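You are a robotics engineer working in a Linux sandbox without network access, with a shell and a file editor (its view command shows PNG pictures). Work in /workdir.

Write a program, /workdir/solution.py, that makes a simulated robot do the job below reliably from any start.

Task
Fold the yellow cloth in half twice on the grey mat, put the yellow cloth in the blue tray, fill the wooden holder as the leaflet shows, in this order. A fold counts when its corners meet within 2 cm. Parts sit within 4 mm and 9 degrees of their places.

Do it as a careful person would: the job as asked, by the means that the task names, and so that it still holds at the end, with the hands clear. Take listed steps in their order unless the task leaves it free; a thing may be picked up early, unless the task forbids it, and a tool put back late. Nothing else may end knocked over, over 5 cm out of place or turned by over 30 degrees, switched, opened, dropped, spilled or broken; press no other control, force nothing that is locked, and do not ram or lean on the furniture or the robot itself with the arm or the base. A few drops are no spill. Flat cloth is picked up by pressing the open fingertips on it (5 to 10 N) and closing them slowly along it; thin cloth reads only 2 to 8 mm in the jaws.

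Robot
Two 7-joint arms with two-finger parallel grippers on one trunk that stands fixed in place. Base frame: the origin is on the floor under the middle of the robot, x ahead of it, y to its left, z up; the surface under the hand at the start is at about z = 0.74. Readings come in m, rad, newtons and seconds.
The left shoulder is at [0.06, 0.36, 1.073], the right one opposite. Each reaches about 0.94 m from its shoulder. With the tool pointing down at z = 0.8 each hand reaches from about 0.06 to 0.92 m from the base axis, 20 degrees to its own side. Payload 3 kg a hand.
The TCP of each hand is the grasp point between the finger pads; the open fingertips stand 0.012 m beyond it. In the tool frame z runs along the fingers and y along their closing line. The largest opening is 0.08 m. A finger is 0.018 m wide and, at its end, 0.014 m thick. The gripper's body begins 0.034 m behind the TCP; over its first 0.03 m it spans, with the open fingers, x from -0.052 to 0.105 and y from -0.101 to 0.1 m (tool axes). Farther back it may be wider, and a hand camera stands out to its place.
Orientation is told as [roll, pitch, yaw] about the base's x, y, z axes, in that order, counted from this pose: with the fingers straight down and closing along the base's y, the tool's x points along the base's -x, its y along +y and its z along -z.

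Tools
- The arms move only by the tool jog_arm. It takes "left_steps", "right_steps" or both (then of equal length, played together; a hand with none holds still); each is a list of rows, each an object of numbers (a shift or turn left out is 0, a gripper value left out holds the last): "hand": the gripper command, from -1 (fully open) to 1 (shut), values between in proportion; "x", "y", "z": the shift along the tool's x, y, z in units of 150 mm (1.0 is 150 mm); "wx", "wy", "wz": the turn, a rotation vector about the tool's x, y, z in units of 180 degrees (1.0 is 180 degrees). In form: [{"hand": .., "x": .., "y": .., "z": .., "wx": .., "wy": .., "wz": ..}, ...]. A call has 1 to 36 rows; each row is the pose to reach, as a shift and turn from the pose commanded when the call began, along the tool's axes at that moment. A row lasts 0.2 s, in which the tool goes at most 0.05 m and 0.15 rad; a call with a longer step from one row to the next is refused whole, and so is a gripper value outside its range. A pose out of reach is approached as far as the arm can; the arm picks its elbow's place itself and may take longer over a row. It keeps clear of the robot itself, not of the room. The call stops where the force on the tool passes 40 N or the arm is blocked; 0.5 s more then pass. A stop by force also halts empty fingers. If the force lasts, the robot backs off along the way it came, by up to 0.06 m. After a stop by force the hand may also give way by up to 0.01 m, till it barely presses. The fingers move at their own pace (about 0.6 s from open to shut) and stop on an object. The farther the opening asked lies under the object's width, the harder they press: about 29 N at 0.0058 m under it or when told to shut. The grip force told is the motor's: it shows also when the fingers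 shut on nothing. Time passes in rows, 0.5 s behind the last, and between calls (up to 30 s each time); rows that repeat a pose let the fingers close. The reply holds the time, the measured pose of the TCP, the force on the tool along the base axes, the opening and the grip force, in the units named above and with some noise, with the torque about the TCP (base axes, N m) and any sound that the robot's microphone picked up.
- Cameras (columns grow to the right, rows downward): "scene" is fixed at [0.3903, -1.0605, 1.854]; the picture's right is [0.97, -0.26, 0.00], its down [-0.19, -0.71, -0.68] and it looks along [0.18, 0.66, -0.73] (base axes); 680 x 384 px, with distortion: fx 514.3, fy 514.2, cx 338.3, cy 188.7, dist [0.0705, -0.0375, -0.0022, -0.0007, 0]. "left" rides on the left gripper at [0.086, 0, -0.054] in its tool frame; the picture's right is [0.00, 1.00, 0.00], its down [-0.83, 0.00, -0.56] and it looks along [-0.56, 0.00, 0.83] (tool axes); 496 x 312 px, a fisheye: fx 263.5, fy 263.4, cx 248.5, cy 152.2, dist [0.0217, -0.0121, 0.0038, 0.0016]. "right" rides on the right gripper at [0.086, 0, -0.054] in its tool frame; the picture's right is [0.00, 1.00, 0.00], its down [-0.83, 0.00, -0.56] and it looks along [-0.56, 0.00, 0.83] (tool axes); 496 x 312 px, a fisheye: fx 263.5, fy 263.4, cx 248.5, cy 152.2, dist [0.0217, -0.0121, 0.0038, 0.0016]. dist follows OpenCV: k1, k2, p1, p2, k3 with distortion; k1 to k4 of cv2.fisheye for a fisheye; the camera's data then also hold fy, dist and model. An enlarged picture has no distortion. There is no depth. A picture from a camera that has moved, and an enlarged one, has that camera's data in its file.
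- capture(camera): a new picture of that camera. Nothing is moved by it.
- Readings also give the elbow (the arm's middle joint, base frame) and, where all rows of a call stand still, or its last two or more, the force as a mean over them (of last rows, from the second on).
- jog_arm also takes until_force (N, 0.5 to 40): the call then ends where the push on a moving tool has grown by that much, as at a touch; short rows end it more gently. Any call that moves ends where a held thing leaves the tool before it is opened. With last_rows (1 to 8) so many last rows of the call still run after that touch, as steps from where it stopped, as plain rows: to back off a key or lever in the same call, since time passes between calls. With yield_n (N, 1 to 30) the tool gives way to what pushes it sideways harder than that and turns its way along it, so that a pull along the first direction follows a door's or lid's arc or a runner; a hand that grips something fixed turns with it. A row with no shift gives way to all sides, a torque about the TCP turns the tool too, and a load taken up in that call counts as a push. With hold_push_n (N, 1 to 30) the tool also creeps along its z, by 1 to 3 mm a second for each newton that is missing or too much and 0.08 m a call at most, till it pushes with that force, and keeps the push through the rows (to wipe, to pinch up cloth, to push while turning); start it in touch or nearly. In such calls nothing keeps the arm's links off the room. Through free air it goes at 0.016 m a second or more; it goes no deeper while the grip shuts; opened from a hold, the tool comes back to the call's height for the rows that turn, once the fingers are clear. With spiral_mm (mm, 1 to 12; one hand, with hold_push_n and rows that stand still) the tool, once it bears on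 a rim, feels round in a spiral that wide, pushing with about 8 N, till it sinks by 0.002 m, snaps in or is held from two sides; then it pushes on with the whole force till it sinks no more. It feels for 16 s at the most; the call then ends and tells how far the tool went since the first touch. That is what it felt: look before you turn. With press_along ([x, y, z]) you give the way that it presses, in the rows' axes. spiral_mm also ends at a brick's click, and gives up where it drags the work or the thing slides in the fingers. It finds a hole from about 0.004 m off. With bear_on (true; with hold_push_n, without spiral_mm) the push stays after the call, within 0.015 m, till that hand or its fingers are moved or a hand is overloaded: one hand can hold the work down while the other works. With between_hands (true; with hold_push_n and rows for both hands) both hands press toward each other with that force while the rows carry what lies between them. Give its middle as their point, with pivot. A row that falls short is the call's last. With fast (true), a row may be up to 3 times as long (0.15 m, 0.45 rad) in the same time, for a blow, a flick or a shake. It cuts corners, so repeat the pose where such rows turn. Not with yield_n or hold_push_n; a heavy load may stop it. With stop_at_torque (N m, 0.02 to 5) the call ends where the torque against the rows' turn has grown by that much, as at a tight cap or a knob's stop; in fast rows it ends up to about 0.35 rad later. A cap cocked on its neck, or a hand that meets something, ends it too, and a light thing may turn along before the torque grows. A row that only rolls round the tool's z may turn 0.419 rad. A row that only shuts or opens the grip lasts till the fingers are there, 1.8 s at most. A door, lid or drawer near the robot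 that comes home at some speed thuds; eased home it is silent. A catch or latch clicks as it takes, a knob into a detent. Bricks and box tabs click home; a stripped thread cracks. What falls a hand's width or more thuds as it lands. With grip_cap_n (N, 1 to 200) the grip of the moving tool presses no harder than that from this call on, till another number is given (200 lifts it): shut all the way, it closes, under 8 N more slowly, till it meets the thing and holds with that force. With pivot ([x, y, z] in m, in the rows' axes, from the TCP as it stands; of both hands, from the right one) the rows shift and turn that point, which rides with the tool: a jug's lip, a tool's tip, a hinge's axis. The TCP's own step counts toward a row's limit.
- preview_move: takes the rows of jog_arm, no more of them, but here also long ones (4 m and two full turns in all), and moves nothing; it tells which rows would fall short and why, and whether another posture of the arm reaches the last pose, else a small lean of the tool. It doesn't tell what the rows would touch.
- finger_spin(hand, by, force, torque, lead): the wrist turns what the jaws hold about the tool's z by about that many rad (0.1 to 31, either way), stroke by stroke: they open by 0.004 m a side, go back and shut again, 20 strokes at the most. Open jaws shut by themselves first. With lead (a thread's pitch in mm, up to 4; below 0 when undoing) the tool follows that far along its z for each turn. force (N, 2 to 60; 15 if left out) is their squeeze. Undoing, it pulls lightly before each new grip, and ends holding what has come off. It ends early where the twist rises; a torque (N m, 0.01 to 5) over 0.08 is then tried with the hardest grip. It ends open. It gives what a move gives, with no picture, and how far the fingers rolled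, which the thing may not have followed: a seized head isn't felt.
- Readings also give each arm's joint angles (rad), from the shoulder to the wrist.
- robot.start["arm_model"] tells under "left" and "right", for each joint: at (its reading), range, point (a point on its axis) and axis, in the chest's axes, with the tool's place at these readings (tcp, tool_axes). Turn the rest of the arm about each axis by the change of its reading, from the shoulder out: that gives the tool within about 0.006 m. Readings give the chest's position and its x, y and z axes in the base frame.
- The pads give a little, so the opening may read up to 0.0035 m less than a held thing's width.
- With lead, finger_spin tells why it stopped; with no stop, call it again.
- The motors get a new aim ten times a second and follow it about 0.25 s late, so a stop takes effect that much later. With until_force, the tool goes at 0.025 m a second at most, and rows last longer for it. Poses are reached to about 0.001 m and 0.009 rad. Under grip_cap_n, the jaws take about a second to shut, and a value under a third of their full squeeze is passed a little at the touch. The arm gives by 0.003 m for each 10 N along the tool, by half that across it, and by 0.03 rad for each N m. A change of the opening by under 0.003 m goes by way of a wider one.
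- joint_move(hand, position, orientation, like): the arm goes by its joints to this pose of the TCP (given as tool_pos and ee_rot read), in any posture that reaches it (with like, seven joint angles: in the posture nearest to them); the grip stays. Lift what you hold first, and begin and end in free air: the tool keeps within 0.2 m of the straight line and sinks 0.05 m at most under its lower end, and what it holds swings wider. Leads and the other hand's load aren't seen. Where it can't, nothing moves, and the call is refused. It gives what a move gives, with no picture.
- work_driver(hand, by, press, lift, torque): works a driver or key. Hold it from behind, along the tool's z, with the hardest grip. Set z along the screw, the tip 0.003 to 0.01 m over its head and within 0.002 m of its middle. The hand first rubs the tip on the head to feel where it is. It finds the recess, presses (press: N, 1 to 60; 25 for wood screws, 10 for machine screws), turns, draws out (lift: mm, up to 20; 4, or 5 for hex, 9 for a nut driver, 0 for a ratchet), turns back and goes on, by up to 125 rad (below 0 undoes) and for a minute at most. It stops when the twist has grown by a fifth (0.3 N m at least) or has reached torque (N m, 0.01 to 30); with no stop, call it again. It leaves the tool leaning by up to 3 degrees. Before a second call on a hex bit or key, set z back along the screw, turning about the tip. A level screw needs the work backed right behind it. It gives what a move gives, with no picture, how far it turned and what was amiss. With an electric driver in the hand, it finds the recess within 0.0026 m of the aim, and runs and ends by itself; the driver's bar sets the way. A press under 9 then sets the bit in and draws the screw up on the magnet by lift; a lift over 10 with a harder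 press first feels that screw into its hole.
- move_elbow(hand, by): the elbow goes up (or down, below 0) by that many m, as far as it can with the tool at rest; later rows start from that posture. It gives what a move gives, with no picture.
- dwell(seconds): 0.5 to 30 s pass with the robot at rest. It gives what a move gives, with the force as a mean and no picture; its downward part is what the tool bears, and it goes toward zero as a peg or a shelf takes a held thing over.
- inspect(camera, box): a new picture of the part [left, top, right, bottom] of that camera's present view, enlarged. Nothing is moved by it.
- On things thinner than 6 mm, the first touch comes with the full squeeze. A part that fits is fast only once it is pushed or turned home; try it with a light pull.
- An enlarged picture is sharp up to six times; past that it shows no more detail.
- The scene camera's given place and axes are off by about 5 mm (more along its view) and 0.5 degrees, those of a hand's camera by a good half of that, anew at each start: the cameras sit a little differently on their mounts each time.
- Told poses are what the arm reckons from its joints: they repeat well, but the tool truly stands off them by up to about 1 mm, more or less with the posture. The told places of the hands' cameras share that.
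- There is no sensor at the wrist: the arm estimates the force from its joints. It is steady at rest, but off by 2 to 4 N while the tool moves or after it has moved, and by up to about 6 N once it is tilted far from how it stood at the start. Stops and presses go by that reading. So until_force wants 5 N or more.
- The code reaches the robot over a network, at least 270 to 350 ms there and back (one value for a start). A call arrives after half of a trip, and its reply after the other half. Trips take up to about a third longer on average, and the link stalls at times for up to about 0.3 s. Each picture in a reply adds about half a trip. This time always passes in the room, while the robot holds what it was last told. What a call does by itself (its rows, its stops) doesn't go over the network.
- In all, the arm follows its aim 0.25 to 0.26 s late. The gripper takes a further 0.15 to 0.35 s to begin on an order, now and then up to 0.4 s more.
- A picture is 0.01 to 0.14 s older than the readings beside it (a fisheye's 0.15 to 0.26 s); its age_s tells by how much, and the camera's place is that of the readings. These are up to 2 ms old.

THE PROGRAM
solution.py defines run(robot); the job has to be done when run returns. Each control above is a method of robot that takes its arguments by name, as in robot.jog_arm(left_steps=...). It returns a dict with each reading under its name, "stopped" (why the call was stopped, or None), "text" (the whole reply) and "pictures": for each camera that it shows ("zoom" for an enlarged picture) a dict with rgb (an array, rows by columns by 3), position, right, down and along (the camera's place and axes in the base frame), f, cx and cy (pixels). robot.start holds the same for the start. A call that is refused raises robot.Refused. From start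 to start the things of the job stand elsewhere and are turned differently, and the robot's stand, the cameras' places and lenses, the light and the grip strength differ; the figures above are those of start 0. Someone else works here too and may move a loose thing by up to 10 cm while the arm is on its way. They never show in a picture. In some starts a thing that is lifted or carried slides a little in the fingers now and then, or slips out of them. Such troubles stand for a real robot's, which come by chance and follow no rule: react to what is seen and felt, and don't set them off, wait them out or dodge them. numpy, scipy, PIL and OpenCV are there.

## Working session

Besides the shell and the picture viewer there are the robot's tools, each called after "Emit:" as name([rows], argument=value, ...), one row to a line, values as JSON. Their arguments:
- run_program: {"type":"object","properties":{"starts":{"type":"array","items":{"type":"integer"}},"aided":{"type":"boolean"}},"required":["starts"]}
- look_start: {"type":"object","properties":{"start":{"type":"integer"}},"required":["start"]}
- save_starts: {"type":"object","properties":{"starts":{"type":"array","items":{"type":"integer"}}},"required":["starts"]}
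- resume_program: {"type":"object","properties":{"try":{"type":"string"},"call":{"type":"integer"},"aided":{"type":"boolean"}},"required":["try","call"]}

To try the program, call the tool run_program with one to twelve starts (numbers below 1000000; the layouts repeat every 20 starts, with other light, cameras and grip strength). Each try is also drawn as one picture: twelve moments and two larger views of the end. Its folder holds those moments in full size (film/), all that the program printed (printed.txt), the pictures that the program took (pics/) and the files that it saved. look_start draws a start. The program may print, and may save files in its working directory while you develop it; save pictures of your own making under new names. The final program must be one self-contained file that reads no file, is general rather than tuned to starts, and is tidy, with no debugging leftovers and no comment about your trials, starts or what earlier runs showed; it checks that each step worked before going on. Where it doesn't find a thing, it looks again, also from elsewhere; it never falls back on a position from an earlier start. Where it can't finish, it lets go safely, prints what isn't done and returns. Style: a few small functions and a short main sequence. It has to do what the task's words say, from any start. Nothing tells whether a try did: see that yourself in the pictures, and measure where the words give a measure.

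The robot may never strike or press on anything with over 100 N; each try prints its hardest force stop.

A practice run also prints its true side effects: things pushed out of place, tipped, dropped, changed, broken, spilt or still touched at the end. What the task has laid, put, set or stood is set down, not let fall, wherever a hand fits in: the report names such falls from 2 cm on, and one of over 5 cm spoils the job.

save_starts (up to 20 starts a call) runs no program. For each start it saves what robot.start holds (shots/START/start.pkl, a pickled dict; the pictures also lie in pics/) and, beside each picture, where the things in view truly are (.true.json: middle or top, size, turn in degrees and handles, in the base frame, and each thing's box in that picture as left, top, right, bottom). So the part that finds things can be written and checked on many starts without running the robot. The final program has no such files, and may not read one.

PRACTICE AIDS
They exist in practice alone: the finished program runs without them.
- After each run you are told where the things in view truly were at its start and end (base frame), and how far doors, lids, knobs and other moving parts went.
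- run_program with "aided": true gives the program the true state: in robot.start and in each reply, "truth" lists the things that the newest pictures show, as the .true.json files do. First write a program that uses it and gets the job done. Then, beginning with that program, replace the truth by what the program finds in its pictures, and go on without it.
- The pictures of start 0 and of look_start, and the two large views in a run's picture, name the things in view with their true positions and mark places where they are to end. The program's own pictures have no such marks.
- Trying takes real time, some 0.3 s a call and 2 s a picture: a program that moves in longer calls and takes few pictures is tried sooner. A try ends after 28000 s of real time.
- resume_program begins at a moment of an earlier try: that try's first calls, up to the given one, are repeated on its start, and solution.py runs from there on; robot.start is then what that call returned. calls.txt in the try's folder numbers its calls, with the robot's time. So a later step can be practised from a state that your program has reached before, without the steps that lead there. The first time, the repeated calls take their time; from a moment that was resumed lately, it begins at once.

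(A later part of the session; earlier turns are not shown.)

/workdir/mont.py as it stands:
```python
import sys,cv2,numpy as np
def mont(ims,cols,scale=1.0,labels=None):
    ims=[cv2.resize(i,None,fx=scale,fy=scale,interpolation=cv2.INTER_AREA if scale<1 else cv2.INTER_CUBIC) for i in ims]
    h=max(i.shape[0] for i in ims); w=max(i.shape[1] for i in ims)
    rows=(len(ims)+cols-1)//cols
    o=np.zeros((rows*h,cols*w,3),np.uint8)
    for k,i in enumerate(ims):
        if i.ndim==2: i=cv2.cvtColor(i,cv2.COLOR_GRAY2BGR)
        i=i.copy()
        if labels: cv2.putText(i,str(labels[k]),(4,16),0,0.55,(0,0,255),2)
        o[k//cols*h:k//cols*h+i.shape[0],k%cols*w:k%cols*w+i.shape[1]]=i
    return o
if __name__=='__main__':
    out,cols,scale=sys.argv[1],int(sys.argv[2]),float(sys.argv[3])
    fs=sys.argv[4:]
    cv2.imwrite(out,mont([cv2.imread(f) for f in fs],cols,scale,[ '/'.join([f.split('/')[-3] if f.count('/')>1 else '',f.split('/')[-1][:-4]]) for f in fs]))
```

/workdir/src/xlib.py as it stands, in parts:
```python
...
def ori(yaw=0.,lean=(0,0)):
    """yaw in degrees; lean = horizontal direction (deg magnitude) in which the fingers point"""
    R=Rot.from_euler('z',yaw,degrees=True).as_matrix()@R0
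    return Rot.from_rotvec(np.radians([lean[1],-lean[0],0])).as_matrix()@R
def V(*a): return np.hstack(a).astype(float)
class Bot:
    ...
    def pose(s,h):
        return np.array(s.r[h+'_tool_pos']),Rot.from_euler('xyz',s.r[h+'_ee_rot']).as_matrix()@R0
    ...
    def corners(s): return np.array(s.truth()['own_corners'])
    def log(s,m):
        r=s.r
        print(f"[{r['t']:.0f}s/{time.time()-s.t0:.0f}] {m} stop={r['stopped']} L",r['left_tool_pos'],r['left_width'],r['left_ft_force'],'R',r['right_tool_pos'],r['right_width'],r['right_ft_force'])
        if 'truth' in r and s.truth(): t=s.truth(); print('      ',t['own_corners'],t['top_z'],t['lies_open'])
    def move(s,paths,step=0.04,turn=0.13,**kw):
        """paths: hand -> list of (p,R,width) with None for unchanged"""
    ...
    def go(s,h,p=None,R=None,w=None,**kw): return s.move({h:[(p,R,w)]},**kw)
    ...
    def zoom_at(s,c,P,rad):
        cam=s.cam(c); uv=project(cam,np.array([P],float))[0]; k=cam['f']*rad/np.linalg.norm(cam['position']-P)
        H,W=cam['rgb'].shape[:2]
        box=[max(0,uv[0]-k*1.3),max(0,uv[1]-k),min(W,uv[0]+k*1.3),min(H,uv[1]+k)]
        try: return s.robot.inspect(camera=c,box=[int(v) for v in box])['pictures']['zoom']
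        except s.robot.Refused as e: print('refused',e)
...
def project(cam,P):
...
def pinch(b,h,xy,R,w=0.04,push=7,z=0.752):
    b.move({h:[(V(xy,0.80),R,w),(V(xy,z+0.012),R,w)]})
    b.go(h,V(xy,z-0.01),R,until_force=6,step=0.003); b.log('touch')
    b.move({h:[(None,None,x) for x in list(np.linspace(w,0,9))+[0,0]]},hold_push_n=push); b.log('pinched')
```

Emit:
run_program(starts=[10,8,7], aided=true)

```text
start 10: the program ran to its end; ended at 59 s after 35 calls; force stops 0; side effects: none; picture: runs/003_start10/film.png
truly, at the start (base frame, m): yellow cloth middle [0.545, 0.014, 0.757], its own corners [[0.543, 0.035, 0.741], [0.598, 0.002, 0.741], [0.456, -0.066, 0.741], [0.435, 0.106, 0.741]], 31% lying open; grey mat top [0.73, 0.045, 0.74], turned -90.0 degrees; cloth tray top [0.653, 0.371, 0.744], turned -89.0 degrees; finger cot jar middle [0.489, -0.409, 0.769], turned -170.0 degrees; cleaner bottle middle [0.465, -0.264, 0.79], turned -43.0 degrees; oil bottle middle [0.421, -0.466, 0.787], turned 9.0 degrees; dusting brush middle [0.538, -0.341, 0.787], turned -114.0 degrees; deburring stone middle [0.567, -0.164, 0.777], turned -81.0 degrees; wooden holder middle [0.655, -0.285, 0.754], turned -90.0 degrees
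truly, at the end (base frame, m): yellow cloth middle [0.503, -0.04, 0.75], its own corners [[0.372, -0.108, 0.751], [0.47, -0.084, 0.751], [0.423, -0.099, 0.752], [0.479, -0.051, 0.745]], 23% lying open; grey mat top [0.73, 0.045, 0.74], turned -90.0 degrees; cloth tray top [0.653, 0.371, 0.744], turned -89.0 degrees; finger cot jar middle [0.489, -0.409, 0.769], turned -170.0 degrees; cleaner bottle middle [0.465, -0.264, 0.79], turned -43.0 degrees; oil bottle middle [0.421, -0.466, 0.787], turned 9.0 degrees; dusting brush middle [0.538, -0.341, 0.787], turned -114.0 degrees; deburring stone middle [0.567, -0.164, 0.777], turned -81.0 degrees; blue tray middle [0.653, 0.371, 0.754], turned -89.0 degrees; wooden holder middle [0.655, -0.285, 0.754], turned -90.0 degrees
 0.741], [0.598, 0.002, 0.741], [0.46, -0.072, 0.741], [0.439, 0.111, 0.741]] 0.796 0.32
[26s/61] pinched stop=None L [0.4543, 0.1247, 0.7866] 0.0 [-0.4, 0.6, -0.2] R [0.4781, -0.0485, 0.7542] 0.0022 [1.4, -1.9, 5.9]
       [[0.543, 0.035, 0.741], [0.598, 0.002, 0.741], [0.464, -0.072, 0.741], [0.438, 0.111, 0.741]] 0.795 0.31
[28s/65] lift stop=None L [0.4543, 0.1246, 0.7866] 0.0 [-0.6, 0.3, -0.2] R [0.4743, -0.0497, 0.7869] 0.0022 [-0.5, -0.7, -3.0]
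       [[0.543, 0.034, 0.741], [0.598, 0.002, 0.741], [0.465, -0.092, 0.779], [0.438, 0.111, 0.741]] 0.792 0.32
[31s/80] hang 0.20 stop=None L [0.4903, 0.1746, 1.0802] 0.0 [0.4, 0.1, -0.8] R [0.4897, -0.0265, 1.0797] 0.0022 [-0.3, -1.0, -0.5]
       [[0.549, 0.038, 0.741], [0.518, -0.041, 0.824], [0.482, -0.07, 1.069], [0.465, -0.022, 0.839]] 1.076 0.13
[33s/87] hang 0.23 stop=None L [0.49, 0.1886, 1.0795] 0.0 [0.1, -0.4, -0.1] R [0.4907, -0.0409, 1.0802] 0.0022 [-0.1, -0.2, -0.9]
       [[0.537, 0.037, 0.741], [0.535, -0.039, 0.823], [0.482, -0.084, 1.07], [0.484, -0.063, 0.839]] 1.076 0.11
[34s/91] hang 0.25 stop=None L [0.4902, 0.1986, 1.0807] 0.0 [-1.1, -0.3, 0.7] R [0.4897, -0.0512, 1.0798] 0.0022 [0.2, -0.8, -1.1]
       [[0.534, 0.019, 0.741], [0.529, -0.049, 0.821], [0.481, -0.094, 1.069], [0.474, -0.076, 0.839]] 1.076 0.12
[35s/95] hang 0.27 stop=None L [0.4899, 0.209, 1.0794] 0.0 [-0.2, -0.2, -0.8] R [0.4905, -0.0608, 1.0802] 0.0022 [1.3, -0.1, -1.8]
       [[0.533, 0.012, 0.741], [0.528, -0.056, 0.821], [0.482, -0.104, 1.069], [0.475, -0.083, 0.838]] 1.076 0.12
[44s/124] dragged stop=None L [0.7098, 0.2077, 0.7806] 0.0 [-1.1, -0.8, 0.5] R [0.7098, -0.0615, 0.7813] 0.0022 [-0.6, 0.5, -1.6]
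       [[0.373, -0.108, 0.754], [0.471, -0.083, 0.753], [0.703, -0.104, 0.77], [0.482, -0.052, 0.745]] 0.778 0.35
[51s/162] folded stop=None L [0.442, 0.2094, 0.764] 0.0 [1.4, 1.7, 0.2] R [0.4424, -0.061, 0.7651] 0.0022 [-0.7, 0.8, 0.1]
       [[0.373, -0.108, 0.753], [0.47, -0.084, 0.751], [0.439, -0.103, 0.751], [0.478, -0.051, 0.745]] 0.788 0.22
[54s/179] open stop=None L [0.4422, 0.2095, 0.764] 0.03 [0.6, 2.0, -0.9] R [0.4426, -0.0611, 0.765] 0.0302 [0.1, 0.9, -0.9]
       [[0.372, -0.108, 0.752], [0.47, -0.084, 0.751], [0.43, -0.1, 0.755], [0.479, -0.051, 0.745]] 0.783 0.22
[57s/185] up stop=None L [0.4417, 0.2099, 0.9494] 0.03 [0.5, 0.4, -1.0] R [0.4422, -0.0605, 0.9501] 0.0302 [1.7, -0.8, -2.3]
       [[0.372, -0.108, 0.751], [0.47, -0.084, 0.751], [0.423, -0.099, 0.752], [0.479, -0.051, 0.745]] 0.783 0.23

start 8: the program ran to its end; ended at 54 s after 35 calls; force stops 0; side effects: none; picture: runs/003_start8/film.png
truly, at the start (base frame, m): yellow cloth middle [0.729, 0.059, 0.759], its own corners [[0.727, 0.076, 0.741], [0.78, 0.031, 0.741], [0.643, -0.009, 0.741], [0.636, 0.174, 0.742]], 32% lying open; grey mat top [0.88, -0.005, 0.74], turned -90.0 degrees; cloth tray top [0.856, 0.309, 0.744], turned -110.0 degrees; finger cot jar middle [0.745, -0.555, 0.769], turned 74.0 degrees; cleaner bottle middle [0.795, -0.193, 0.79], turned -109.0 degrees; oil bottle middle [0.703, -0.25, 0.787], turned -80.0 degrees; dusting brush middle [0.63, -0.351, 0.787], turned -70.0 degrees; deburring stone middle [0.635, -0.225, 0.777], turned -59.0 degrees; blue tray middle [0.856, 0.309, 0.754], turned -110.0 degrees; wooden holder middle [0.805, -0.335, 0.754], turned -90.0 degrees
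truly, at the end (base frame, m): yellow cloth middle [0.637, -0.004, 0.743], its own corners [[0.519, -0.026, 0.659], [0.669, -0.025, 0.741], [0.797, -0.057, 0.755], [0.552, -0.009, 0.745]], 35% lying open; grey mat top [0.88, -0.005, 0.74], turned -90.0 degrees; cloth tray top [0.856, 0.309, 0.744], turned -110.0 degrees; finger cot jar middle [0.745, -0.555, 0.769], turned 74.0 degrees; cleaner bottle middle [0.795, -0.193, 0.79], turned -109.0 degrees; oil bottle middle [0.703, -0.25, 0.787], turned -80.0 degrees; dusting brush middle [0.63, -0.351, 0.787], turned -70.0 degrees; deburring stone middle [0.635, -0.225, 0.777], turned -59.0 degrees; blue tray middle [0.856, 0.309, 0.754], turned -110.0 degrees; wooden holder middle [0.805, -0.335, 0.754], turned -90.0 degrees
.0, 2.0, 1.8]
       [[0.727, 0.076, 0.741], [0.78, 0.031, 0.741], [0.643, -0.02, 0.741], [0.643, 0.179, 0.741]] 0.801 0.33
[26s/51] pinched stop=None L [0.6564, 0.1914, 0.7862] 0.0 [-2.3, -1.6, -0.3] R [0.6651, 0.006, 0.7538] 0.0022 [-0.7, 1.9, 7.2]
       [[0.726, 0.077, 0.741], [0.78, 0.031, 0.741], [0.652, -0.02, 0.741], [0.642, 0.179, 0.741]] 0.799 0.32
[28s/58] lift stop=None L [0.6565, 0.1913, 0.7861] 0.0 [-2.0, -1.0, 0.4] R [0.6641, 0.007, 0.787] 0.0022 [0.0, -0.1, 0.2]
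       [[0.726, 0.077, 0.741], [0.78, 0.031, 0.741], [0.66, -0.027, 0.767], [0.642, 0.179, 0.741]] 0.8 0.31
[31s/73] hang 0.20 stop=None L [0.6395, 0.2191, 1.08] 0.0 [-0.1, -1.4, -0.3] R [0.6415, 0.0192, 1.08] 0.0022 [-1.0, 0.1, 1.4]
       [[0.664, 0.053, 0.741], [0.716, 0.038, 0.838], [0.64, -0.016, 1.059], [0.585, 0.047, 0.845]] 1.081 0.13
[33s/80] hang 0.23 stop=None L [0.6405, 0.234, 1.0798] 0.0 [-0.8, -1.7, 0.3] R [0.64, 0.0039, 1.0797] 0.0022 [-0.6, 1.1, 0.5]
       [[0.658, 0.046, 0.741], [0.695, 0.0, 0.836], [0.637, -0.031, 1.059], [0.593, 0.031, 0.843]] 1.08 0.11
[34s/85] hang 0.25 stop=None L [0.6398, 0.2435, 1.0811] 0.0 [-0.6, -2.2, -0.6] R [0.64, -0.0059, 1.0808] 0.0022 [-1.3, 0.9, 0.3]
       [[0.659, 0.041, 0.741], [0.696, -0.015, 0.838], [0.637, -0.04, 1.06], [0.586, 0.025, 0.846]] 1.082 0.11
[35s/90] hang 0.27 stop=None L [0.64, 0.2542, 1.0798] 0.0 [-1.8, -1.3, 1.0] R [0.64, -0.0163, 1.0805] 0.0022 [-0.7, 0.6, 2.5]
       [[0.661, 0.03, 0.741], [0.697, -0.026, 0.837], [0.637, -0.051, 1.059], [0.587, 0.01, 0.845]] 1.081 0.11
[43s/129] dragged stop=None L [0.8132, 0.2533, 0.7832] 0.0 [-1.6, -0.1, 0.3] R [0.7853, -0.0178, 0.7832] 0.0022 [-0.4, 1.6, 0.7]
       [[0.516, -0.026, 0.66], [0.669, -0.025, 0.744], [0.78, -0.053, 0.763], [0.553, -0.009, 0.745]] 0.784 0.35
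[46s/143] folded stop=None L [0.8242, 0.2536, 0.7836] 0.0 [-1.8, -1.2, -1.1] R [0.7848, -0.019, 0.7823] 0.0022 [-0.1, 1.4, 2.7]
       [[0.518, -0.026, 0.66], [0.669, -0.025, 0.743], [0.78, -0.054, 0.762], [0.553, -0.009, 0.745]] 0.783 0.35
[49s/159] open stop=None L [0.8242, 0.2538, 0.7835] 0.03 [-1.7, -1.0, -1.3] R [0.785, -0.0187, 0.7832] 0.03 [-0.1, 0.6, 3.0]
       [[0.519, -0.026, 0.659], [0.669, -0.025, 0.741], [0.797, -0.057, 0.755], [0.552, -0.009, 0.745]] 0.765 0.35
[52s/164] up stop=None L [0.6118, 0.2553, 0.9484] 0.03 [-1.2, -0.3, 0.3] R [0.6129, -0.0165, 0.9494] 0.03 [0.2, 0.2, 0.1]
       [[0.519, -0.026, 0.659], [0.669, -0.025, 0.741], [0.797, -0.057, 0.755], [0.552, -0.009, 0.745]] 0.765 0.35

start 7: the program ran to its end; ended at 56 s after 35 calls; force stops 0; side effects: none; picture: runs/003_start7/film.png
truly, at the start (base frame, m): yellow cloth middle [0.714, 0.106, 0.758], its own corners [[0.72, 0.129, 0.743], [0.766, 0.077, 0.741], [0.625, 0.044, 0.741], [0.611, 0.206, 0.742]], 29% lying open; grey mat top [0.88, 0.045, 0.74], turned -90.0 degrees; cloth tray top [0.828, 0.415, 0.744], turned -122.0 degrees; finger cot jar middle [0.589, -0.444, 0.769], turned 74.0 degrees; cleaner bottle middle [0.813, -0.14, 0.79], turned 68.0 degrees; oil bottle middle [0.731, -0.443, 0.787], turned 56.0 degrees; dusting brush middle [0.674, -0.264, 0.787], turned -123.0 degrees; deburring stone middle [0.719, -0.153, 0.777], turned -35.0 degrees
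truly, at the end (base frame, m): yellow cloth middle [0.605, 0.044, 0.738], its own corners [[0.516, 0.032, 0.638], [0.531, -0.015, 0.742], [0.791, 0.023, 0.751], [0.546, -0.049, 0.741]], 32% lying open; grey mat top [0.88, 0.045, 0.74], turned -90.0 degrees; cloth tray top [0.828, 0.415, 0.744], turned -122.0 degrees; finger cot jar middle [0.589, -0.444, 0.769], turned 74.0 degrees; cleaner bottle middle [0.813, -0.14, 0.79], turned 68.0 degrees; oil bottle middle [0.731, -0.443, 0.787], turned 56.0 degrees; dusting brush middle [0.674, -0.264, 0.787], turned -123.0 degrees; deburring stone middle [0.719, -0.153, 0.777], turned -35.0 degrees; blue tray middle [0.828, 0.415, 0.754], turned -122.0 degrees
 [0.4, 0.0, -1.8]
       [[0.72, 0.129, 0.743], [0.766, 0.077, 0.741], [0.631, 0.043, 0.741], [0.618, 0.212, 0.741]] 0.8 0.29
[26s/54] pinched stop=None L [0.6308, 0.2239, 0.7854] 0.0 [1.0, 1.3, -1.4] R [0.6468, 0.0612, 0.7541] 0.0037 [1.2, 2.5, 6.9]
       [[0.721, 0.129, 0.742], [0.766, 0.077, 0.741], [0.647, 0.044, 0.743], [0.617, 0.212, 0.741]] 0.795 0.27
[27s/59] lift stop=None L [0.6308, 0.2238, 0.7854] 0.0 [1.1, 0.5, -0.6] R [0.6444, 0.0589, 0.7844] 0.0035 [0.5, 1.1, 0.8]
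       [[0.722, 0.129, 0.742], [0.766, 0.077, 0.741], [0.645, 0.041, 0.773], [0.618, 0.212, 0.741]] 0.795 0.27
[31s/74] hang 0.20 stop=None L [0.6393, 0.2663, 1.0801] 0.0 [1.1, -0.8, -1.4] R [0.6405, 0.0661, 1.0805] 0.0035 [0.7, -2.6, -0.7]
       [[0.675, 0.108, 0.744], [0.665, 0.036, 0.821], [0.641, 0.048, 1.069], [0.678, 0.033, 0.826]] 1.083 0.1
[32s/83] hang 0.23 stop=None L [0.6404, 0.2807, 1.0798] 0.0 [0.8, -0.3, 1.4] R [0.6398, 0.051, 1.0802] 0.0035 [1.4, 0.5, 0.0]
       [[0.688, 0.066, 0.745], [0.662, 0.013, 0.822], [0.64, 0.033, 1.069], [0.672, 0.008, 0.827]] 1.082 0.1
[34s/87] hang 0.25 stop=None L [0.6404, 0.2911, 1.0797] 0.0 [1.2, -0.7, -1.4] R [0.6399, 0.0418, 1.0797] 0.0035 [0.9, 1.1, -0.7]
       [[0.673, 0.038, 0.744], [0.64, 0.014, 0.819], [0.64, 0.024, 1.068], [0.648, 0.006, 0.822]] 1.082 0.09
[35s/91] hang 0.27 stop=None L [0.6401, 0.3015, 1.0802] 0.0 [1.8, -0.5, -0.8] R [0.6401, 0.0309, 1.0794] 0.0035 [1.5, 0.5, 0.2]
       [[0.678, 0.036, 0.744], [0.642, -0.003, 0.82], [0.64, 0.013, 1.068], [0.65, -0.012, 0.824]] 1.082 0.1
[43s/122] dragged stop=None L [0.7622, 0.3006, 0.7853] 0.0 [0.8, 0.6, -0.1] R [0.7624, 0.0292, 0.787] 0.0035 [0.1, -0.9, -0.1]
       [[0.516, 0.03, 0.64], [0.531, -0.015, 0.742], [0.763, 0.012, 0.776], [0.546, -0.049, 0.741]] 0.79 0.31
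[46s/135] folded stop=None L [0.7812, 0.3007, 0.7846] 0.0 [1.2, 0.4, -1.6] R [0.7627, 0.0287, 0.787] 0.0035 [-0.5, 0.4, -0.3]
       [[0.514, 0.033, 0.639], [0.532, -0.015, 0.742], [0.763, 0.011, 0.776], [0.546, -0.049, 0.741]] 0.789 0.31
[50s/154] open stop=None L [0.7812, 0.3005, 0.7849] 0.0299 [0.6, -0.1, -1.1] R [0.7627, 0.029, 0.7872] 0.0294 [0.3, 1.0, -1.5]
       [[0.516, 0.032, 0.638], [0.531, -0.015, 0.742], [0.791, 0.023, 0.751], [0.546, -0.049, 0.741]] 0.758 0.32
[54s/160] up stop=None L [0.5438, 0.3018, 0.9498] 0.0299 [1.4, -0.9, -0.7] R [0.5437, 0.0298, 0.949] 0.0294 [0.8, -0.1, -1.1]
       [[0.516, 0.032, 0.638], [0.531, -0.015, 0.742], [0.791, 0.023, 0.751], [0.546, -0.049, 0.741]] 0.758 0.32
```

```bash
cd /workdir; ls runs; cat runs/*start10/printed.txt
```

```text
002_start6
003_start10
003_start7
003_start8
[0s/0] start stop=None L [0.4073, 0.0499, 1.0912] 0.0799 [0.0, 0.0, 0.0] R [0.4175, -0.3488, 1.091] 0.0799 [0.0, 0.0, 0.0]
       [[0.543, 0.035, 0.741], [0.598, 0.002, 0.741], [0.456, -0.066, 0.741], [0.435, 0.106, 0.741]] 0.796 0.31
[3s/4] above stop=None L [0.4588, 0.095, 0.9495] 0.0295 [-1.0, 0.3, 1.0] R [0.4877, -0.1485, 0.9499] 0.0295 [1.3, -1.8, -0.2]
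       [[0.543, 0.035, 0.741], [0.598, 0.002, 0.741], [0.456, -0.066, 0.741], [0.435, 0.106, 0.741]] 0.796 0.31
STOP stopped in row 6 (left hand): the force on the tool changed by as much as was asked; the commanded pose now lies on the row's line, as far along as the tool got
[7s/11] touch stop=stopped in row 6 (left hand): the force on the tool changed by as much as was asked; the commanded pose now lies on the row's line, as far along as the tool got L [0.459, 0.0948, 0.7541] 0.0295 [1.0, 1.9, 0.4] R [0.4879, -0.1487, 0.9499] 0.0295 [1.9, -0.2, -0.8]
       [[0.543, 0.035, 0.741], [0.598, 0.002, 0.741], [0.456, -0.066, 0.741], [0.435, 0.107, 0.741]] 0.796 0.31
[16s/31] pinched stop=None L [0.4591, 0.0941, 0.7535] 0.0 [0.2, 0.8, 6.3] R [0.4879, -0.1487, 0.9499] 0.0295 [0.2, -0.5, -1.0]
       [[0.543, 0.035, 0.741], [0.598, 0.002, 0.741], [0.456, -0.066, 0.741], [0.447, 0.108, 0.741]] 0.796 0.3
t: 15.6
left_tool_pos: [0.4591, 0.0941, 0.7535]
left_ee_rot: [0.0, -0.004, -1.443]
left_ft_force: [0.2, 0.8, 6.3]
left_mean force: [-0.41, 0.78, 6.81]
left_torque: [-0.03, 0.05, -0.03]
left_width: 0.0
left_grip_force: 9.7
left_joint angles: [0.567, 0.485, 0.016, 2.419, -0.023, 0.236, -0.841]
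left_elbow: [0.2452, 0.2411, 1.3141]
right_tool_pos: [0.4879, -0.1487, 0.9499]
right_ee_rot: [0.002, -0.005, 1.049]
right_ft_force: [0.2, -0.5, -1.0]
right_mean force: [0.67, -0.24, -0.95]
right_torque: [0.0, -0.15, 0.1]
right_width: 0.0295
right_grip_force: 0.0
right_joint angles: [0.353, -0.028, 0.106, 2.45, 0.012, 0.717, -0.6]
right_elbow: [0.1261, -0.3269, 1.3911]
left joints allow a turn about the tool's z of: [3.665, -3.665]
chest position: [-0.0002, 0.0001, 1.0729]
chest axes: [[1.0, 0.0, 0.0001], [0.0, 1.0, 0.0], [-0.0001, 0.0, 1.0]]
[17s/36] lift stop=None L [0.4542, 0.1246, 0.7867] 0.0 [0.4, 0.7, -1.5] R [0.4881, -0.1489, 0.9498] 0.0295 [-0.4, 0.4, -0.7]
       [[0.543, 0.035, 0.741], [0.598, 0.002, 0.741], [0.456, -0.066, 0.741], [0.439, 0.111, 0.741]] 0.796 0.31
STOP stopped in row 6 (right hand): the force on the tool changed by as much as was asked; the commanded pose now lies on the row's line, as far along as the tool got
[23s/51] touch stop=stopped in row 6 (right hand): the force on the tool changed by as much as was asked; the commanded pose now lies on the row's line, as far along as the tool got L [0.4543, 0.1247, 0.7866] 0.0 [-0.7, 1.7, 1.4] R [0.477, -0.0488, 0.7548] 0.0295 [0.2, -1.0, 0.5]
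       [[0.543, 0.035, 0.741], [0.598, 0.002, 0.741], [0.46, -0.072, 0.741], [0.439, 0.111, 0.741]] 0.796 0.32
[26s/61] pinched stop=None L [0.4543, 0.1247, 0.7866] 0.0 [-0.4, 0.6, -0.2] R [0.4781, -0.0485, 0.7542] 0.0022 [1.4, -1.9, 5.9]
       [[0.543, 0.035, 0.741], [0.598, 0.002, 0.741], [0.464, -0.072, 0.741], [0.438, 0.111, 0.741]] 0.795 0.31
[28s/65] lift stop=None L [0.4543, 0.1246, 0.7866] 0.0 [-0.6, 0.3, -0.2] R [0.4743, -0.0497, 0.7869] 0.0022 [-0.5, -0.7, -3.0]
       [[0.543, 0.034, 0.741], [0.598, 0.002, 0.741], [0.465, -0.092, 0.779], [0.438, 0.111, 0.741]] 0.792 0.32
[31s/80] hang 0.20 stop=None L [0.4903, 0.1746, 1.0802] 0.0 [0.4, 0.1, -0.8] R [0.4897, -0.0265, 1.0797] 0.0022 [-0.3, -1.0, -0.5]
       [[0.549, 0.038, 0.741], [0.518, -0.041, 0.824], [0.482, -0.07, 1.069], [0.465, -0.022, 0.839]] 1.076 0.13
[33s/87] hang 0.23 stop=None L [0.49, 0.1886, 1.0795] 0.0 [0.1, -0.4, -0.1] R [0.4907, -0.0409, 1.0802] 0.0022 [-0.1, -0.2, -0.9]
       [[0.537, 0.037, 0.741], [0.535, -0.039, 0.823], [0.482, -0.084, 1.07], [0.484, -0.063, 0.839]] 1.076 0.11
[34s/91] hang 0.25 stop=None L [0.4902, 0.1986, 1.0807] 0.0 [-1.1, -0.3, 0.7] R [0.4897, -0.0512, 1.0798] 0.0022 [0.2, -0.8, -1.1]
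       [[0.534, 0.019, 0.741], [0.529, -0.049, 0.821], [0.481, -0.094, 1.069], [0.474, -0.076, 0.839]] 1.076 0.12
[35s/95] hang 0.27 stop=None L [0.4899, 0.209, 1.0794] 0.0 [-0.2, -0.2, -0.8] R [0.4905, -0.0608, 1.0802] 0.0022 [1.3, -0.1, -1.8]
       [[0.533, 0.012, 0.741], [0.528, -0.056, 0.821], [0.482, -0.104, 1.069], [0.475, -0.083, 0.838]] 1.076 0.12
[44s/124] dragged stop=None L [0.7098, 0.2077, 0.7806] 0.0 [-1.1, -0.8, 0.5] R [0.7098, -0.0615, 0.7813] 0.0022 [-0.6, 0.5, -1.6]
       [[0.373, -0.108, 0.754], [0.471, -0.083, 0.753], [0.703, -0.104, 0.77], [0.482, -0.052, 0.745]] 0.778 0.35
[51s/162] folded stop=None L [0.442, 0.2094, 0.764] 0.0 [1.4, 1.7, 0.2] R [0.4424, -0.061, 0.7651] 0.0022 [-0.7, 0.8, 0.1]
       [[0.373, -0.108, 0.753], [0.47, -0.084, 0.751], [0.439, -0.103, 0.751], [0.478, -0.051, 0.745]] 0.788 0.22
[54s/179] open stop=None L [0.4422, 0.2095, 0.764] 0.03 [0.6, 2.0, -0.9] R [0.4426, -0.0611, 0.765] 0.0302 [0.1, 0.9, -0.9]
       [[0.372, -0.108, 0.752], [0.47, -0.084, 0.751], [0.43, -0.1, 0.755], [0.479, -0.051, 0.745]] 0.783 0.22
[57s/185] up stop=None L [0.4417, 0.2099, 0.9494] 0.03 [0.5, 0.4, -1.0] R [0.4422, -0.0605, 0.9501] 0.0302 [1.7, -0.8, -2.3]
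       [[0.372, -0.108, 0.751], [0.47, -0.084, 0.751], [0.423, -0.099, 0.752], [0.479, -0.051, 0.745]] 0.783 0.23
```

```bash
cd /workdir; ls runs/003_start10/pics/*.png | tr '\n' ' '; python3 mont.py v/a.png 4 0.8 $(ls runs/003_start10/pics/*.png | sed -n '4,11p') $(ls runs/003_start7/pics/*.png | sed -n '4,7p')
```

```text
runs/003_start10/pics/000_left.png runs/003_start10/pics/000_right.png runs/003_start10/pics/000_scene.png runs/003_start10/pics/002_left.png runs/003_start10/pics/009_zoom.png runs/003_start10/pics/011_right.png runs/003_start10/pics/018_zoom.png runs/003_start10/pics/020_zoom.png runs/003_start10/pics/025_zoom.png runs/003_start10/pics/026_left.png runs/003_start10/pics/027_right.png runs/003_start10/pics/030_zoom.png runs/003_start10/pics/031_left.png runs/003_start10/pics/032_right.png runs/003_start10/pics/035_zoom.png runs/003_start10/pics/036_left.png runs/003_start10/pics/037_right.png runs/003_start10/pics/041_zoom.png runs/003_start10/pics/042_left.png runs/003_start10/pics/043_right.png 
```

View /workdir/v/a.png

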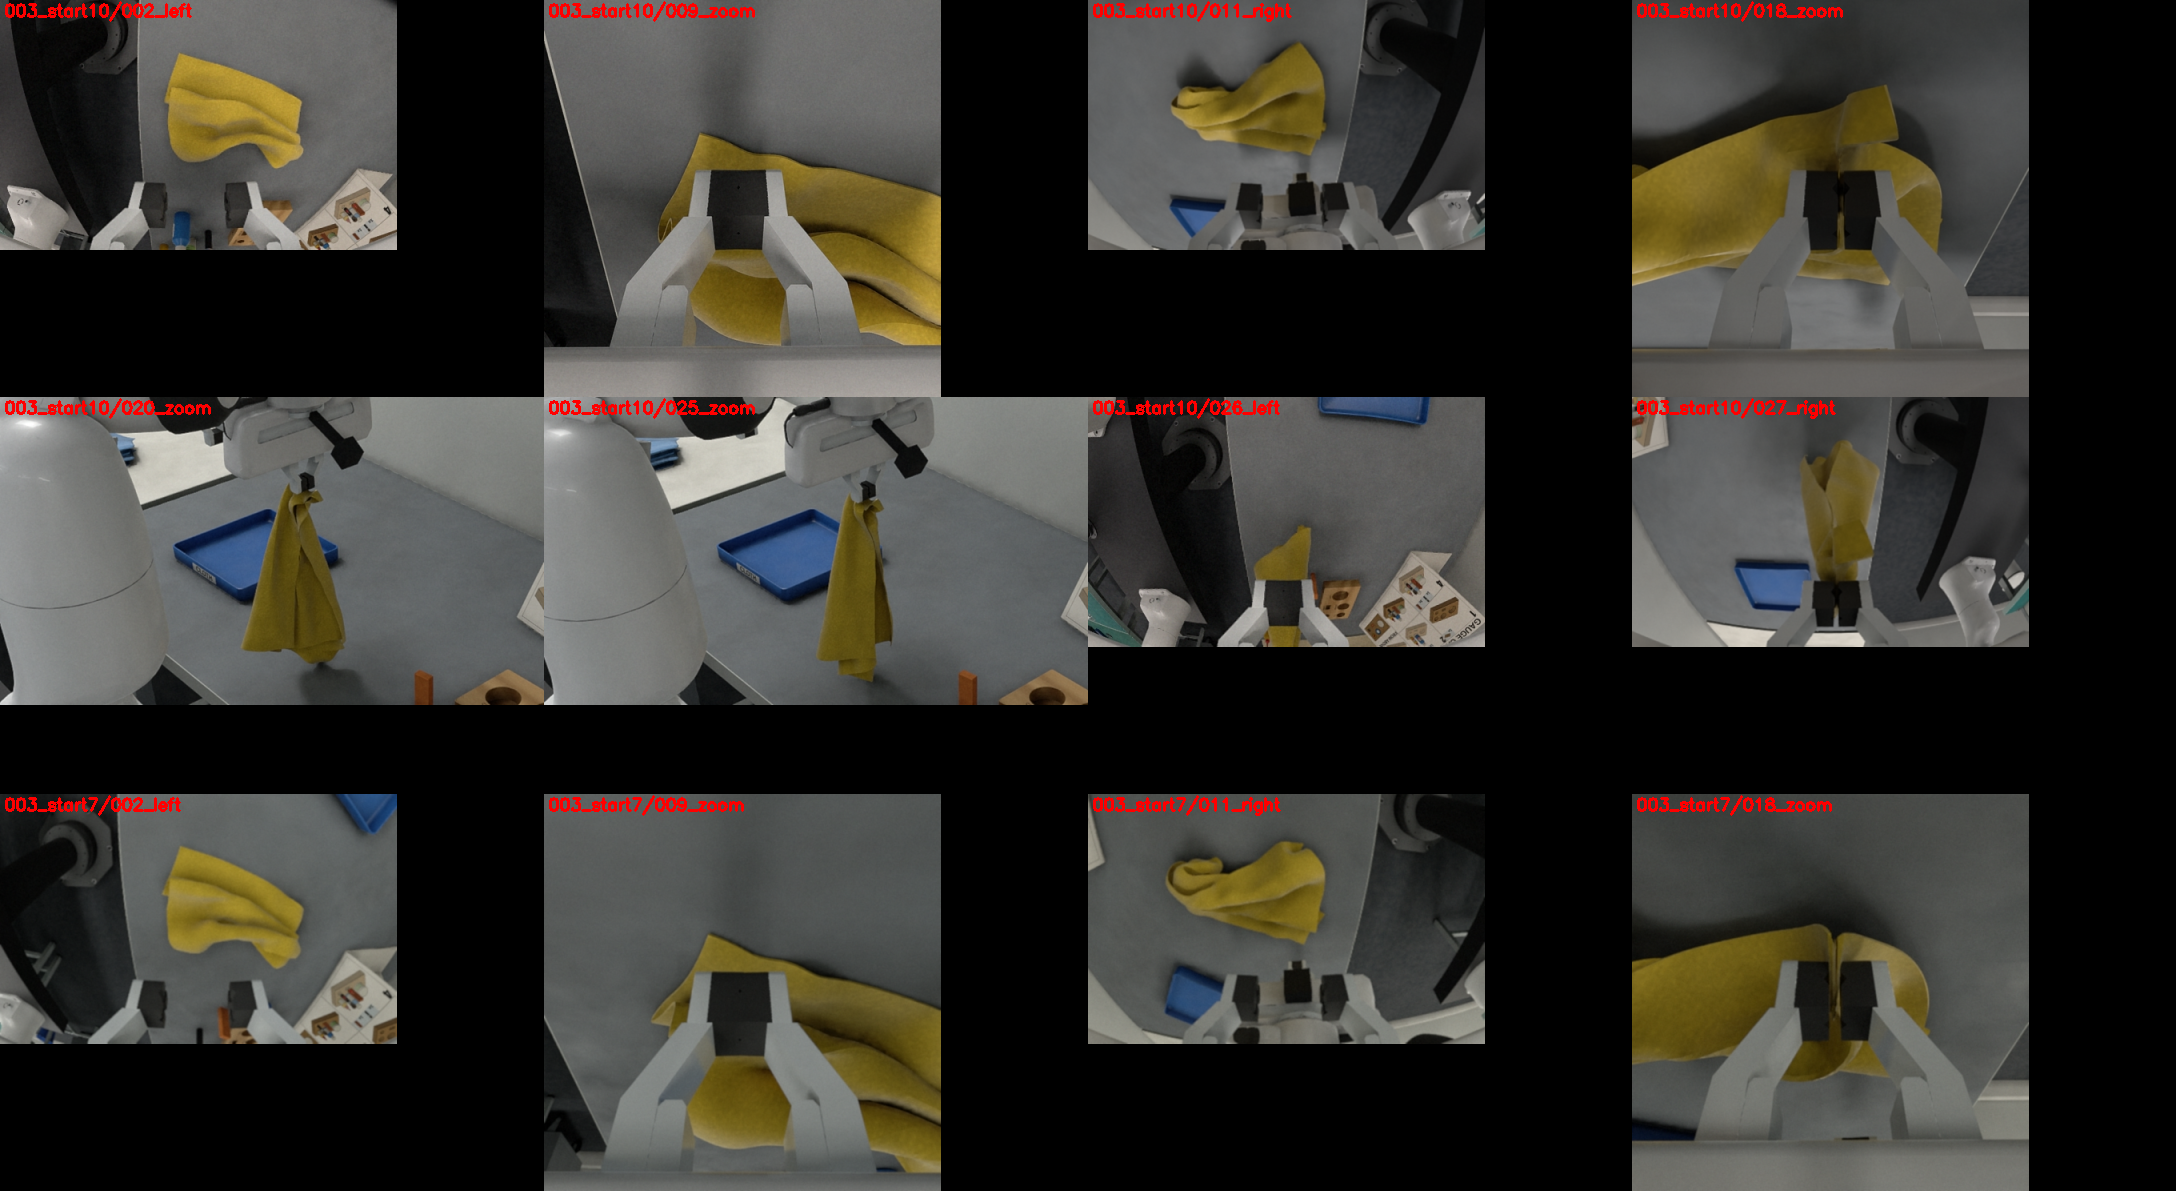

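Emit:
save_starts(starts=[30,50,70,90,110,130,150,170,190,210,230,20,21,22,23,24,25,26,27,28])

```text
shots/30: start.pkl, pics/000_scene.true.json, pics/000_right.true.json, pics/000_left.true.json
shots/50: start.pkl, pics/000_scene.true.json, pics/000_right.true.json, pics/000_left.true.json
shots/70: start.pkl, pics/000_scene.true.json, pics/000_right.true.json, pics/000_left.true.json
shots/90: start.pkl, pics/000_scene.true.json, pics/000_right.true.json, pics/000_left.true.json
shots/110: start.pkl, pics/000_scene.true.json, pics/000_right.true.json, pics/000_left.true.json
shots/130: start.pkl, pics/000_scene.true.json, pics/000_right.true.json, pics/000_left.true.json
shots/150: start.pkl, pics/000_scene.true.json, pics/000_right.true.json, pics/000_left.true.json
shots/170: start.pkl, pics/000_scene.true.json, pics/000_right.true.json, pics/000_left.true.json
shots/190: start.pkl, pics/000_scene.true.json, pics/000_right.true.json, pics/000_left.true.json
shots/210: start.pkl, pics/000_scene.true.json, pics/000_right.true.json, pics/000_left.true.json
shots/230: start.pkl, pics/000_scene.true.json, pics/000_right.true.json, pics/000_left.true.json
shots/20: start.pkl, pics/000_scene.true.json, pics/000_right.true.json, pics/000_left.true.json
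shots/21: start.pkl, pics/000_scene.true.json, pics/000_right.true.json, pics/000_left.true.json
shots/22: start.pkl, pics/000_scene.true.json, pics/000_right.true.json, pics/000_left.true.json
shots/23: start.pkl, pics/000_scene.true.json, pics/000_right.true.json, pics/000_left.true.json
shots/24: start.pkl, pics/000_scene.true.json, pics/000_right.true.json, pics/000_left.true.json
shots/25: start.pkl, pics/000_scene.true.json, pics/000_right.true.json, pics/000_left.true.json
shots/26: start.pkl, pics/000_scene.true.json, pics/000_right.true.json, pics/000_left.true.json
shots/27: start.pkl, pics/000_scene.true.json, pics/000_right.true.json, pics/000_left.true.json
shots/28: start.pkl, pics/000_scene.true.json, pics/000_right.true.json, pics/000_left.true.json
```

```bash
cd /workdir; python3 -c "
import pickle,json
for s in [10,30, 50, 70, 90, 110, 130, 150, 170, 190, 210, 230,0,20,1,21,2,22,4,24]:
    d=pickle.load(open(f'shots/{s}/start.pkl','rb'))
    T={}
    for c in ['scene','left','right']:
        for t in json.load(open(f'shots/{s}/pics/000_{c}.true.json'))['things']: T[t['name']]=t
    print(s,d['left_tool_pos'],d['right_tool_pos'],d['pictures']['scene']['position'],d['pictures']['scene']['f'],T['yellow cloth']['own_corners'][2:],T['grey mat']['top'],T['oil bottle']['centre'])
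"
```

```text
10 [0.4073, 0.0499, 1.0912] [0.4175, -0.3488, 1.091] [-0.1642 -0.9543  1.5962] 514.3 [[0.456, -0.066, 0.741], [0.435, 0.106, 0.741]] [0.73, 0.045, 0.74] [0.421, -0.466, 0.787]
30 [0.6712, 0.166, 1.0356] [0.4866, -0.3256, 1.0909] [ 0.0161 -1.0232  1.6481] 514.3 [[0.456, -0.066, 0.741], [0.435, 0.106, 0.741]] [0.73, 0.045, 0.74] [0.421, -0.466, 0.787]
50 [0.4081, 0.0436, 1.0855] [0.4939, -0.4331, 1.02] [0.0317 0.9895 1.6954] 514.3 [[0.456, -0.066, 0.741], [0.435, 0.106, 0.741]] [0.73, 0.045, 0.74] [0.421, -0.466, 0.787]
70 [0.4805, 0.0644, 1.0412] [0.4941, -0.3754, 1.0181] [0.1551 0.0512 1.8517] 369.6 [[0.456, -0.066, 0.741], [0.435, 0.106, 0.741]] [0.73, 0.045, 0.74] [0.421, -0.466, 0.787]
90 [0.4831, 0.0462, 0.9962] [0.4964, -0.3345, 1.0669] [ 0.1008 -0.7764  1.3983] 442.8 [[0.456, -0.066, 0.741], [0.435, 0.106, 0.741]] [0.73, 0.045, 0.74] [0.421, -0.466, 0.787]
110 [0.6186, 0.0347, 0.9893] [0.4258, -0.392, 1.0308] [-0.205  -0.9452  1.5666] 514.3 [[0.456, -0.066, 0.741], [0.435, 0.106, 0.741]] [0.73, 0.045, 0.74] [0.421, -0.466, 0.787]
130 [0.4823, 0.0552, 1.0448] [0.4695, -0.3722, 1.0717] [0.2675 0.9789 1.8089] 476.9 [[0.456, -0.066, 0.741], [0.435, 0.106, 0.741]] [0.73, 0.045, 0.74] [0.421, -0.466, 0.787]
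150 [0.4812, 0.0596, 1.0034] [0.5019, -0.4175, 0.9955] [0.3286 0.0642 1.8989] 342.6 [[0.456, -0.066, 0.741], [0.435, 0.106, 0.741]] [0.73, 0.045, 0.74] [0.421, -0.466, 0.787]
170 [0.654, 0.1192, 1.078] [0.4313, -0.3744, 1.0227] [0.1173 0.7661 1.4186] 406.2 [[0.456, -0.066, 0.741], [0.435, 0.106, 0.741]] [0.73, 0.045, 0.74] [0.421, -0.466, 0.787]
190 [0.55, 0.1148, 1.054] [0.4586, -0.3431, 1.0523] [ 0.0927 -0.8651  1.195 ] 514.3 [[0.456, -0.066, 0.741], [0.435, 0.106, 0.741]] [0.73, 0.045, 0.74] [0.421, -0.466, 0.787]
210 [0.5895, 0.1099, 1.0528] [0.5014, -0.3665, 1.0099] [-0.1223 -1.0001  1.5697] 514.3 [[0.456, -0.066, 0.741], [0.435, 0.106, 0.741]] [0.73, 0.045, 0.74] [0.421, -0.466, 0.787]
230 [0.5195, 0.1063, 1.0635] [0.5451, -0.3761, 1.0598] [ 0.307  -0.7897  1.4969] 426.8 [[0.456, -0.066, 0.741], [0.435, 0.106, 0.741]] [0.73, 0.045, 0.74] [0.421, -0.466, 0.787]
0 [0.4791, 0.0725, 1.0471] [0.4732, -0.2739, 0.9871] [ 0.3903 -1.0605  1.854 ] 514.3 [[0.52, 0.056, 0.741], [0.588, 0.225, 0.743]] [0.78, 0.045, 0.74] [0.49, -0.287, 0.787]
20 [0.6493, 0.2024, 1.0353] [0.5197, -0.3413, 1.0785] [-0.1194 -1.0017  1.668 ] 514.3 [[0.52, 0.056, 0.741], [0.588, 0.225, 0.743]] [0.78, 0.045, 0.74] [0.49, -0.287, 0.787]
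1 [0.5546, 0.1829, 1.0192] [0.5039, -0.3155, 1.0471] [ 0.2294 -1.3271  1.9526] 514.3 [[0.573, -0.042, 0.741], [0.593, 0.153, 0.741]] [0.83, 0.045, 0.74] [0.519, -0.123, 0.787]
21 [0.6094, 0.1665, 1.0127] [0.488, -0.2705, 1.0746] [ 0.4875 -0.9989  1.7824] 514.3 [[0.573, -0.042, 0.741], [0.593, 0.153, 0.741]] [0.83, 0.045, 0.74] [0.519, -0.123, 0.787]
2 [0.5176, 0.1218, 1.0929] [0.5127, -0.2962, 1.0628] [ 0.443  -0.8187  1.4301] 442.0 [[0.676, 0.083, 0.741], [0.699, 0.249, 0.742]] [0.93, 0.095, 0.74] [0.81, -0.374, 0.787]
22 [0.5691, 0.2323, 1.091] [0.5278, -0.2337, 0.9925] [ 0.5971 -0.6339  1.6937] 377.7 [[0.676, 0.083, 0.741], [0.699, 0.249, 0.742]] [0.93, 0.095, 0.74] [0.81, -0.374, 0.787]
4 [0.5823, 0.1341, 1.066] [0.504, -0.2659, 1.0339] [ 0.5576 -0.7653  1.4702] 475.2 [[0.714, 0.002, 0.741], [0.701, 0.204, 0.741]] [0.93, 0.095, 0.74] [0.695, -0.168, 0.787]
24 [0.5163, 0.1618, 1.0817] [0.5215, -0.3106, 1.0546] [ 0.541  -0.5902  1.6619] 464.5 [[0.714, 0.002, 0.741], [0.701, 0.204, 0.741]] [0.93, 0.095, 0.74] [0.695, -0.168, 0.787]
```

```bash
cd /workdir; python3 - <<'E'
import pickle,numpy as np,cv2
exec(open('src/xlib.py').read())
d=pickle.load(open('shots/10/start.pkl','rb'))
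cam=d['pictures']['left']
xs=np.arange(0.75,0.35,-0.001);ys=np.arange(0.25,-0.15,-0.001)
P=np.stack(np.broadcast_arrays(xs[:,None],ys[None],0.741),-1)
uv=project(cam,P).astype(np.float32)
im=cv2.remap(cam['rgb'],uv[...,0],uv[...,1],cv2.INTER_CUBIC)
hsv=cv2.cvtColor(im,cv2.COLOR_RGB2HSV)
m=((hsv[...,0]>18)&(hsv[...,0]<35)&(hsv[...,1]>110)).astype(np.uint8)
c=max(cv2.findContours(m,0,1)[0],key=len)
print([(round(xs[p[1]],3),round(ys[p[0]],3)) for p in cv2.approxPolyDP(c,3,True)[:,0]])
print({s:pickle.load(open(f'shots/{s}/start.pkl','rb'))['left_tool_pos'][0] for s in range(10,231,20)})
E
cat >> src/xlib.py <<'E'
import builtins
def print(*a):
    with open('log.txt','a') as f: builtins.print(*a,file=f)
L10=[0.4073,0.6712,0.4081,0.4805,0.4831,0.6186,0.4823,0.4812,0.654,0.55,0.5895,0.5195]
def variant(robot): return L10.index(robot.start['left_tool_pos'][0])
E
```

```text
[(np.float64(0.669), np.float64(-0.021)), (np.float64(0.653), np.float64(0.013)), (np.float64(0.639), np.float64(0.021)), (np.float64(0.628), np.float64(0.054)), (np.float64(0.619), np.float64(0.066)), (np.float64(0.443), np.float64(0.102)), (np.float64(0.435), np.float64(0.099)), (np.float64(0.422), np.float64(0.033)), (np.float64(0.429), np.float64(0.028)), (np.float64(0.428), np.float64(-0.011)), (np.float64(0.438), np.float64(-0.047)), (np.float64(0.461), np.float64(-0.078)), (np.float64(0.471), np.float64(-0.079)), (np.float64(0.495), np.float64(-0.067)), (np.float64(0.517), np.float64(-0.049)), (np.float64(0.534), np.float64(-0.027)), (np.float64(0.556), np.float64(-0.014)), (np.float64(0.609), np.float64(-0.042)), (np.float64(0.635), np.float64(-0.05)), (np.float64(0.646), np.float64(-0.046)), (np.float64(0.657), np.float64(-0.027))]
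{10: 0.4073, 30: 0.6712, 50: 0.4081, 70: 0.4805, 90: 0.4831, 110: 0.6186, 130: 0.4823, 150: 0.4812, 170: 0.654, 190: 0.55, 210: 0.5895, 230: 0.5195}
```

```bash
cd /workdir; cat > src/e2.py <<'E'
VAR=[(-90,.05,.035,.012,7),(-90,.04,.03,.012,7),(-90,.03,.03,.012,7),(-90,.06,.04,.012,7),(-90,.04,.015,.012,7),(-90,.06,.025,.012,7),(-90,.04,.03,.012,4),
(-135,.04,.028,.028,7),(-135,.05,.014,.014,7),(-135,.06,.021,.021,7),(-45,.04,.021,.021,7),(-45,.05,.018,.018,7)]
def run(robot):
    b=Bot(robot); v=VAR[variant(robot)]; print(v); yaw,w,a,c,push=v
    t=np.radians(-11.5); n=V(np.cos(t),np.sin(t)); e=V(-n[1],n[0])
    R=ori(yaw-11.5)
    b.go('right',V(0.45,-0.4,1.05))
    for k in range(2):
        cl=b.corners()[3,:2]; g=cl+n*a-e*c
        b.go('left',V(g,0.9),R,w)
        pinch(b,'left',g,R,w,push)
        b.zoom_at('left',b.pose('left')[0]-V(0,0,.01),0.04)
        b.go('left',V(g,0.82),step=0.02); b.log('lift'); print('RES',v,b.r['left_width'],b.r['left_grip_force'],b.corners()[3]-b.pose('left')[0])
        b.zoom_at('left',b.pose('left')[0]-V(0,0,.01),0.04)
        if b.r['left_width']>0.0005:
            b.zoom_at('scene',b.pose('left')[0]-V(0,0,.02),0.07)
            b.move({'left':[(V(g,1.15),None,None),(V(g+V(0,.1),1.15),None,None),(V(g,1.15),None,None)]}); print('RES2',b.r['left_width'],b.corners()[3]-b.pose('left')[0], b.corners()[:,2]-b.pose('left')[0][2])
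            break
E
cat src/xlib.py src/e2.py > solution.py
```

```text
(no output)
```

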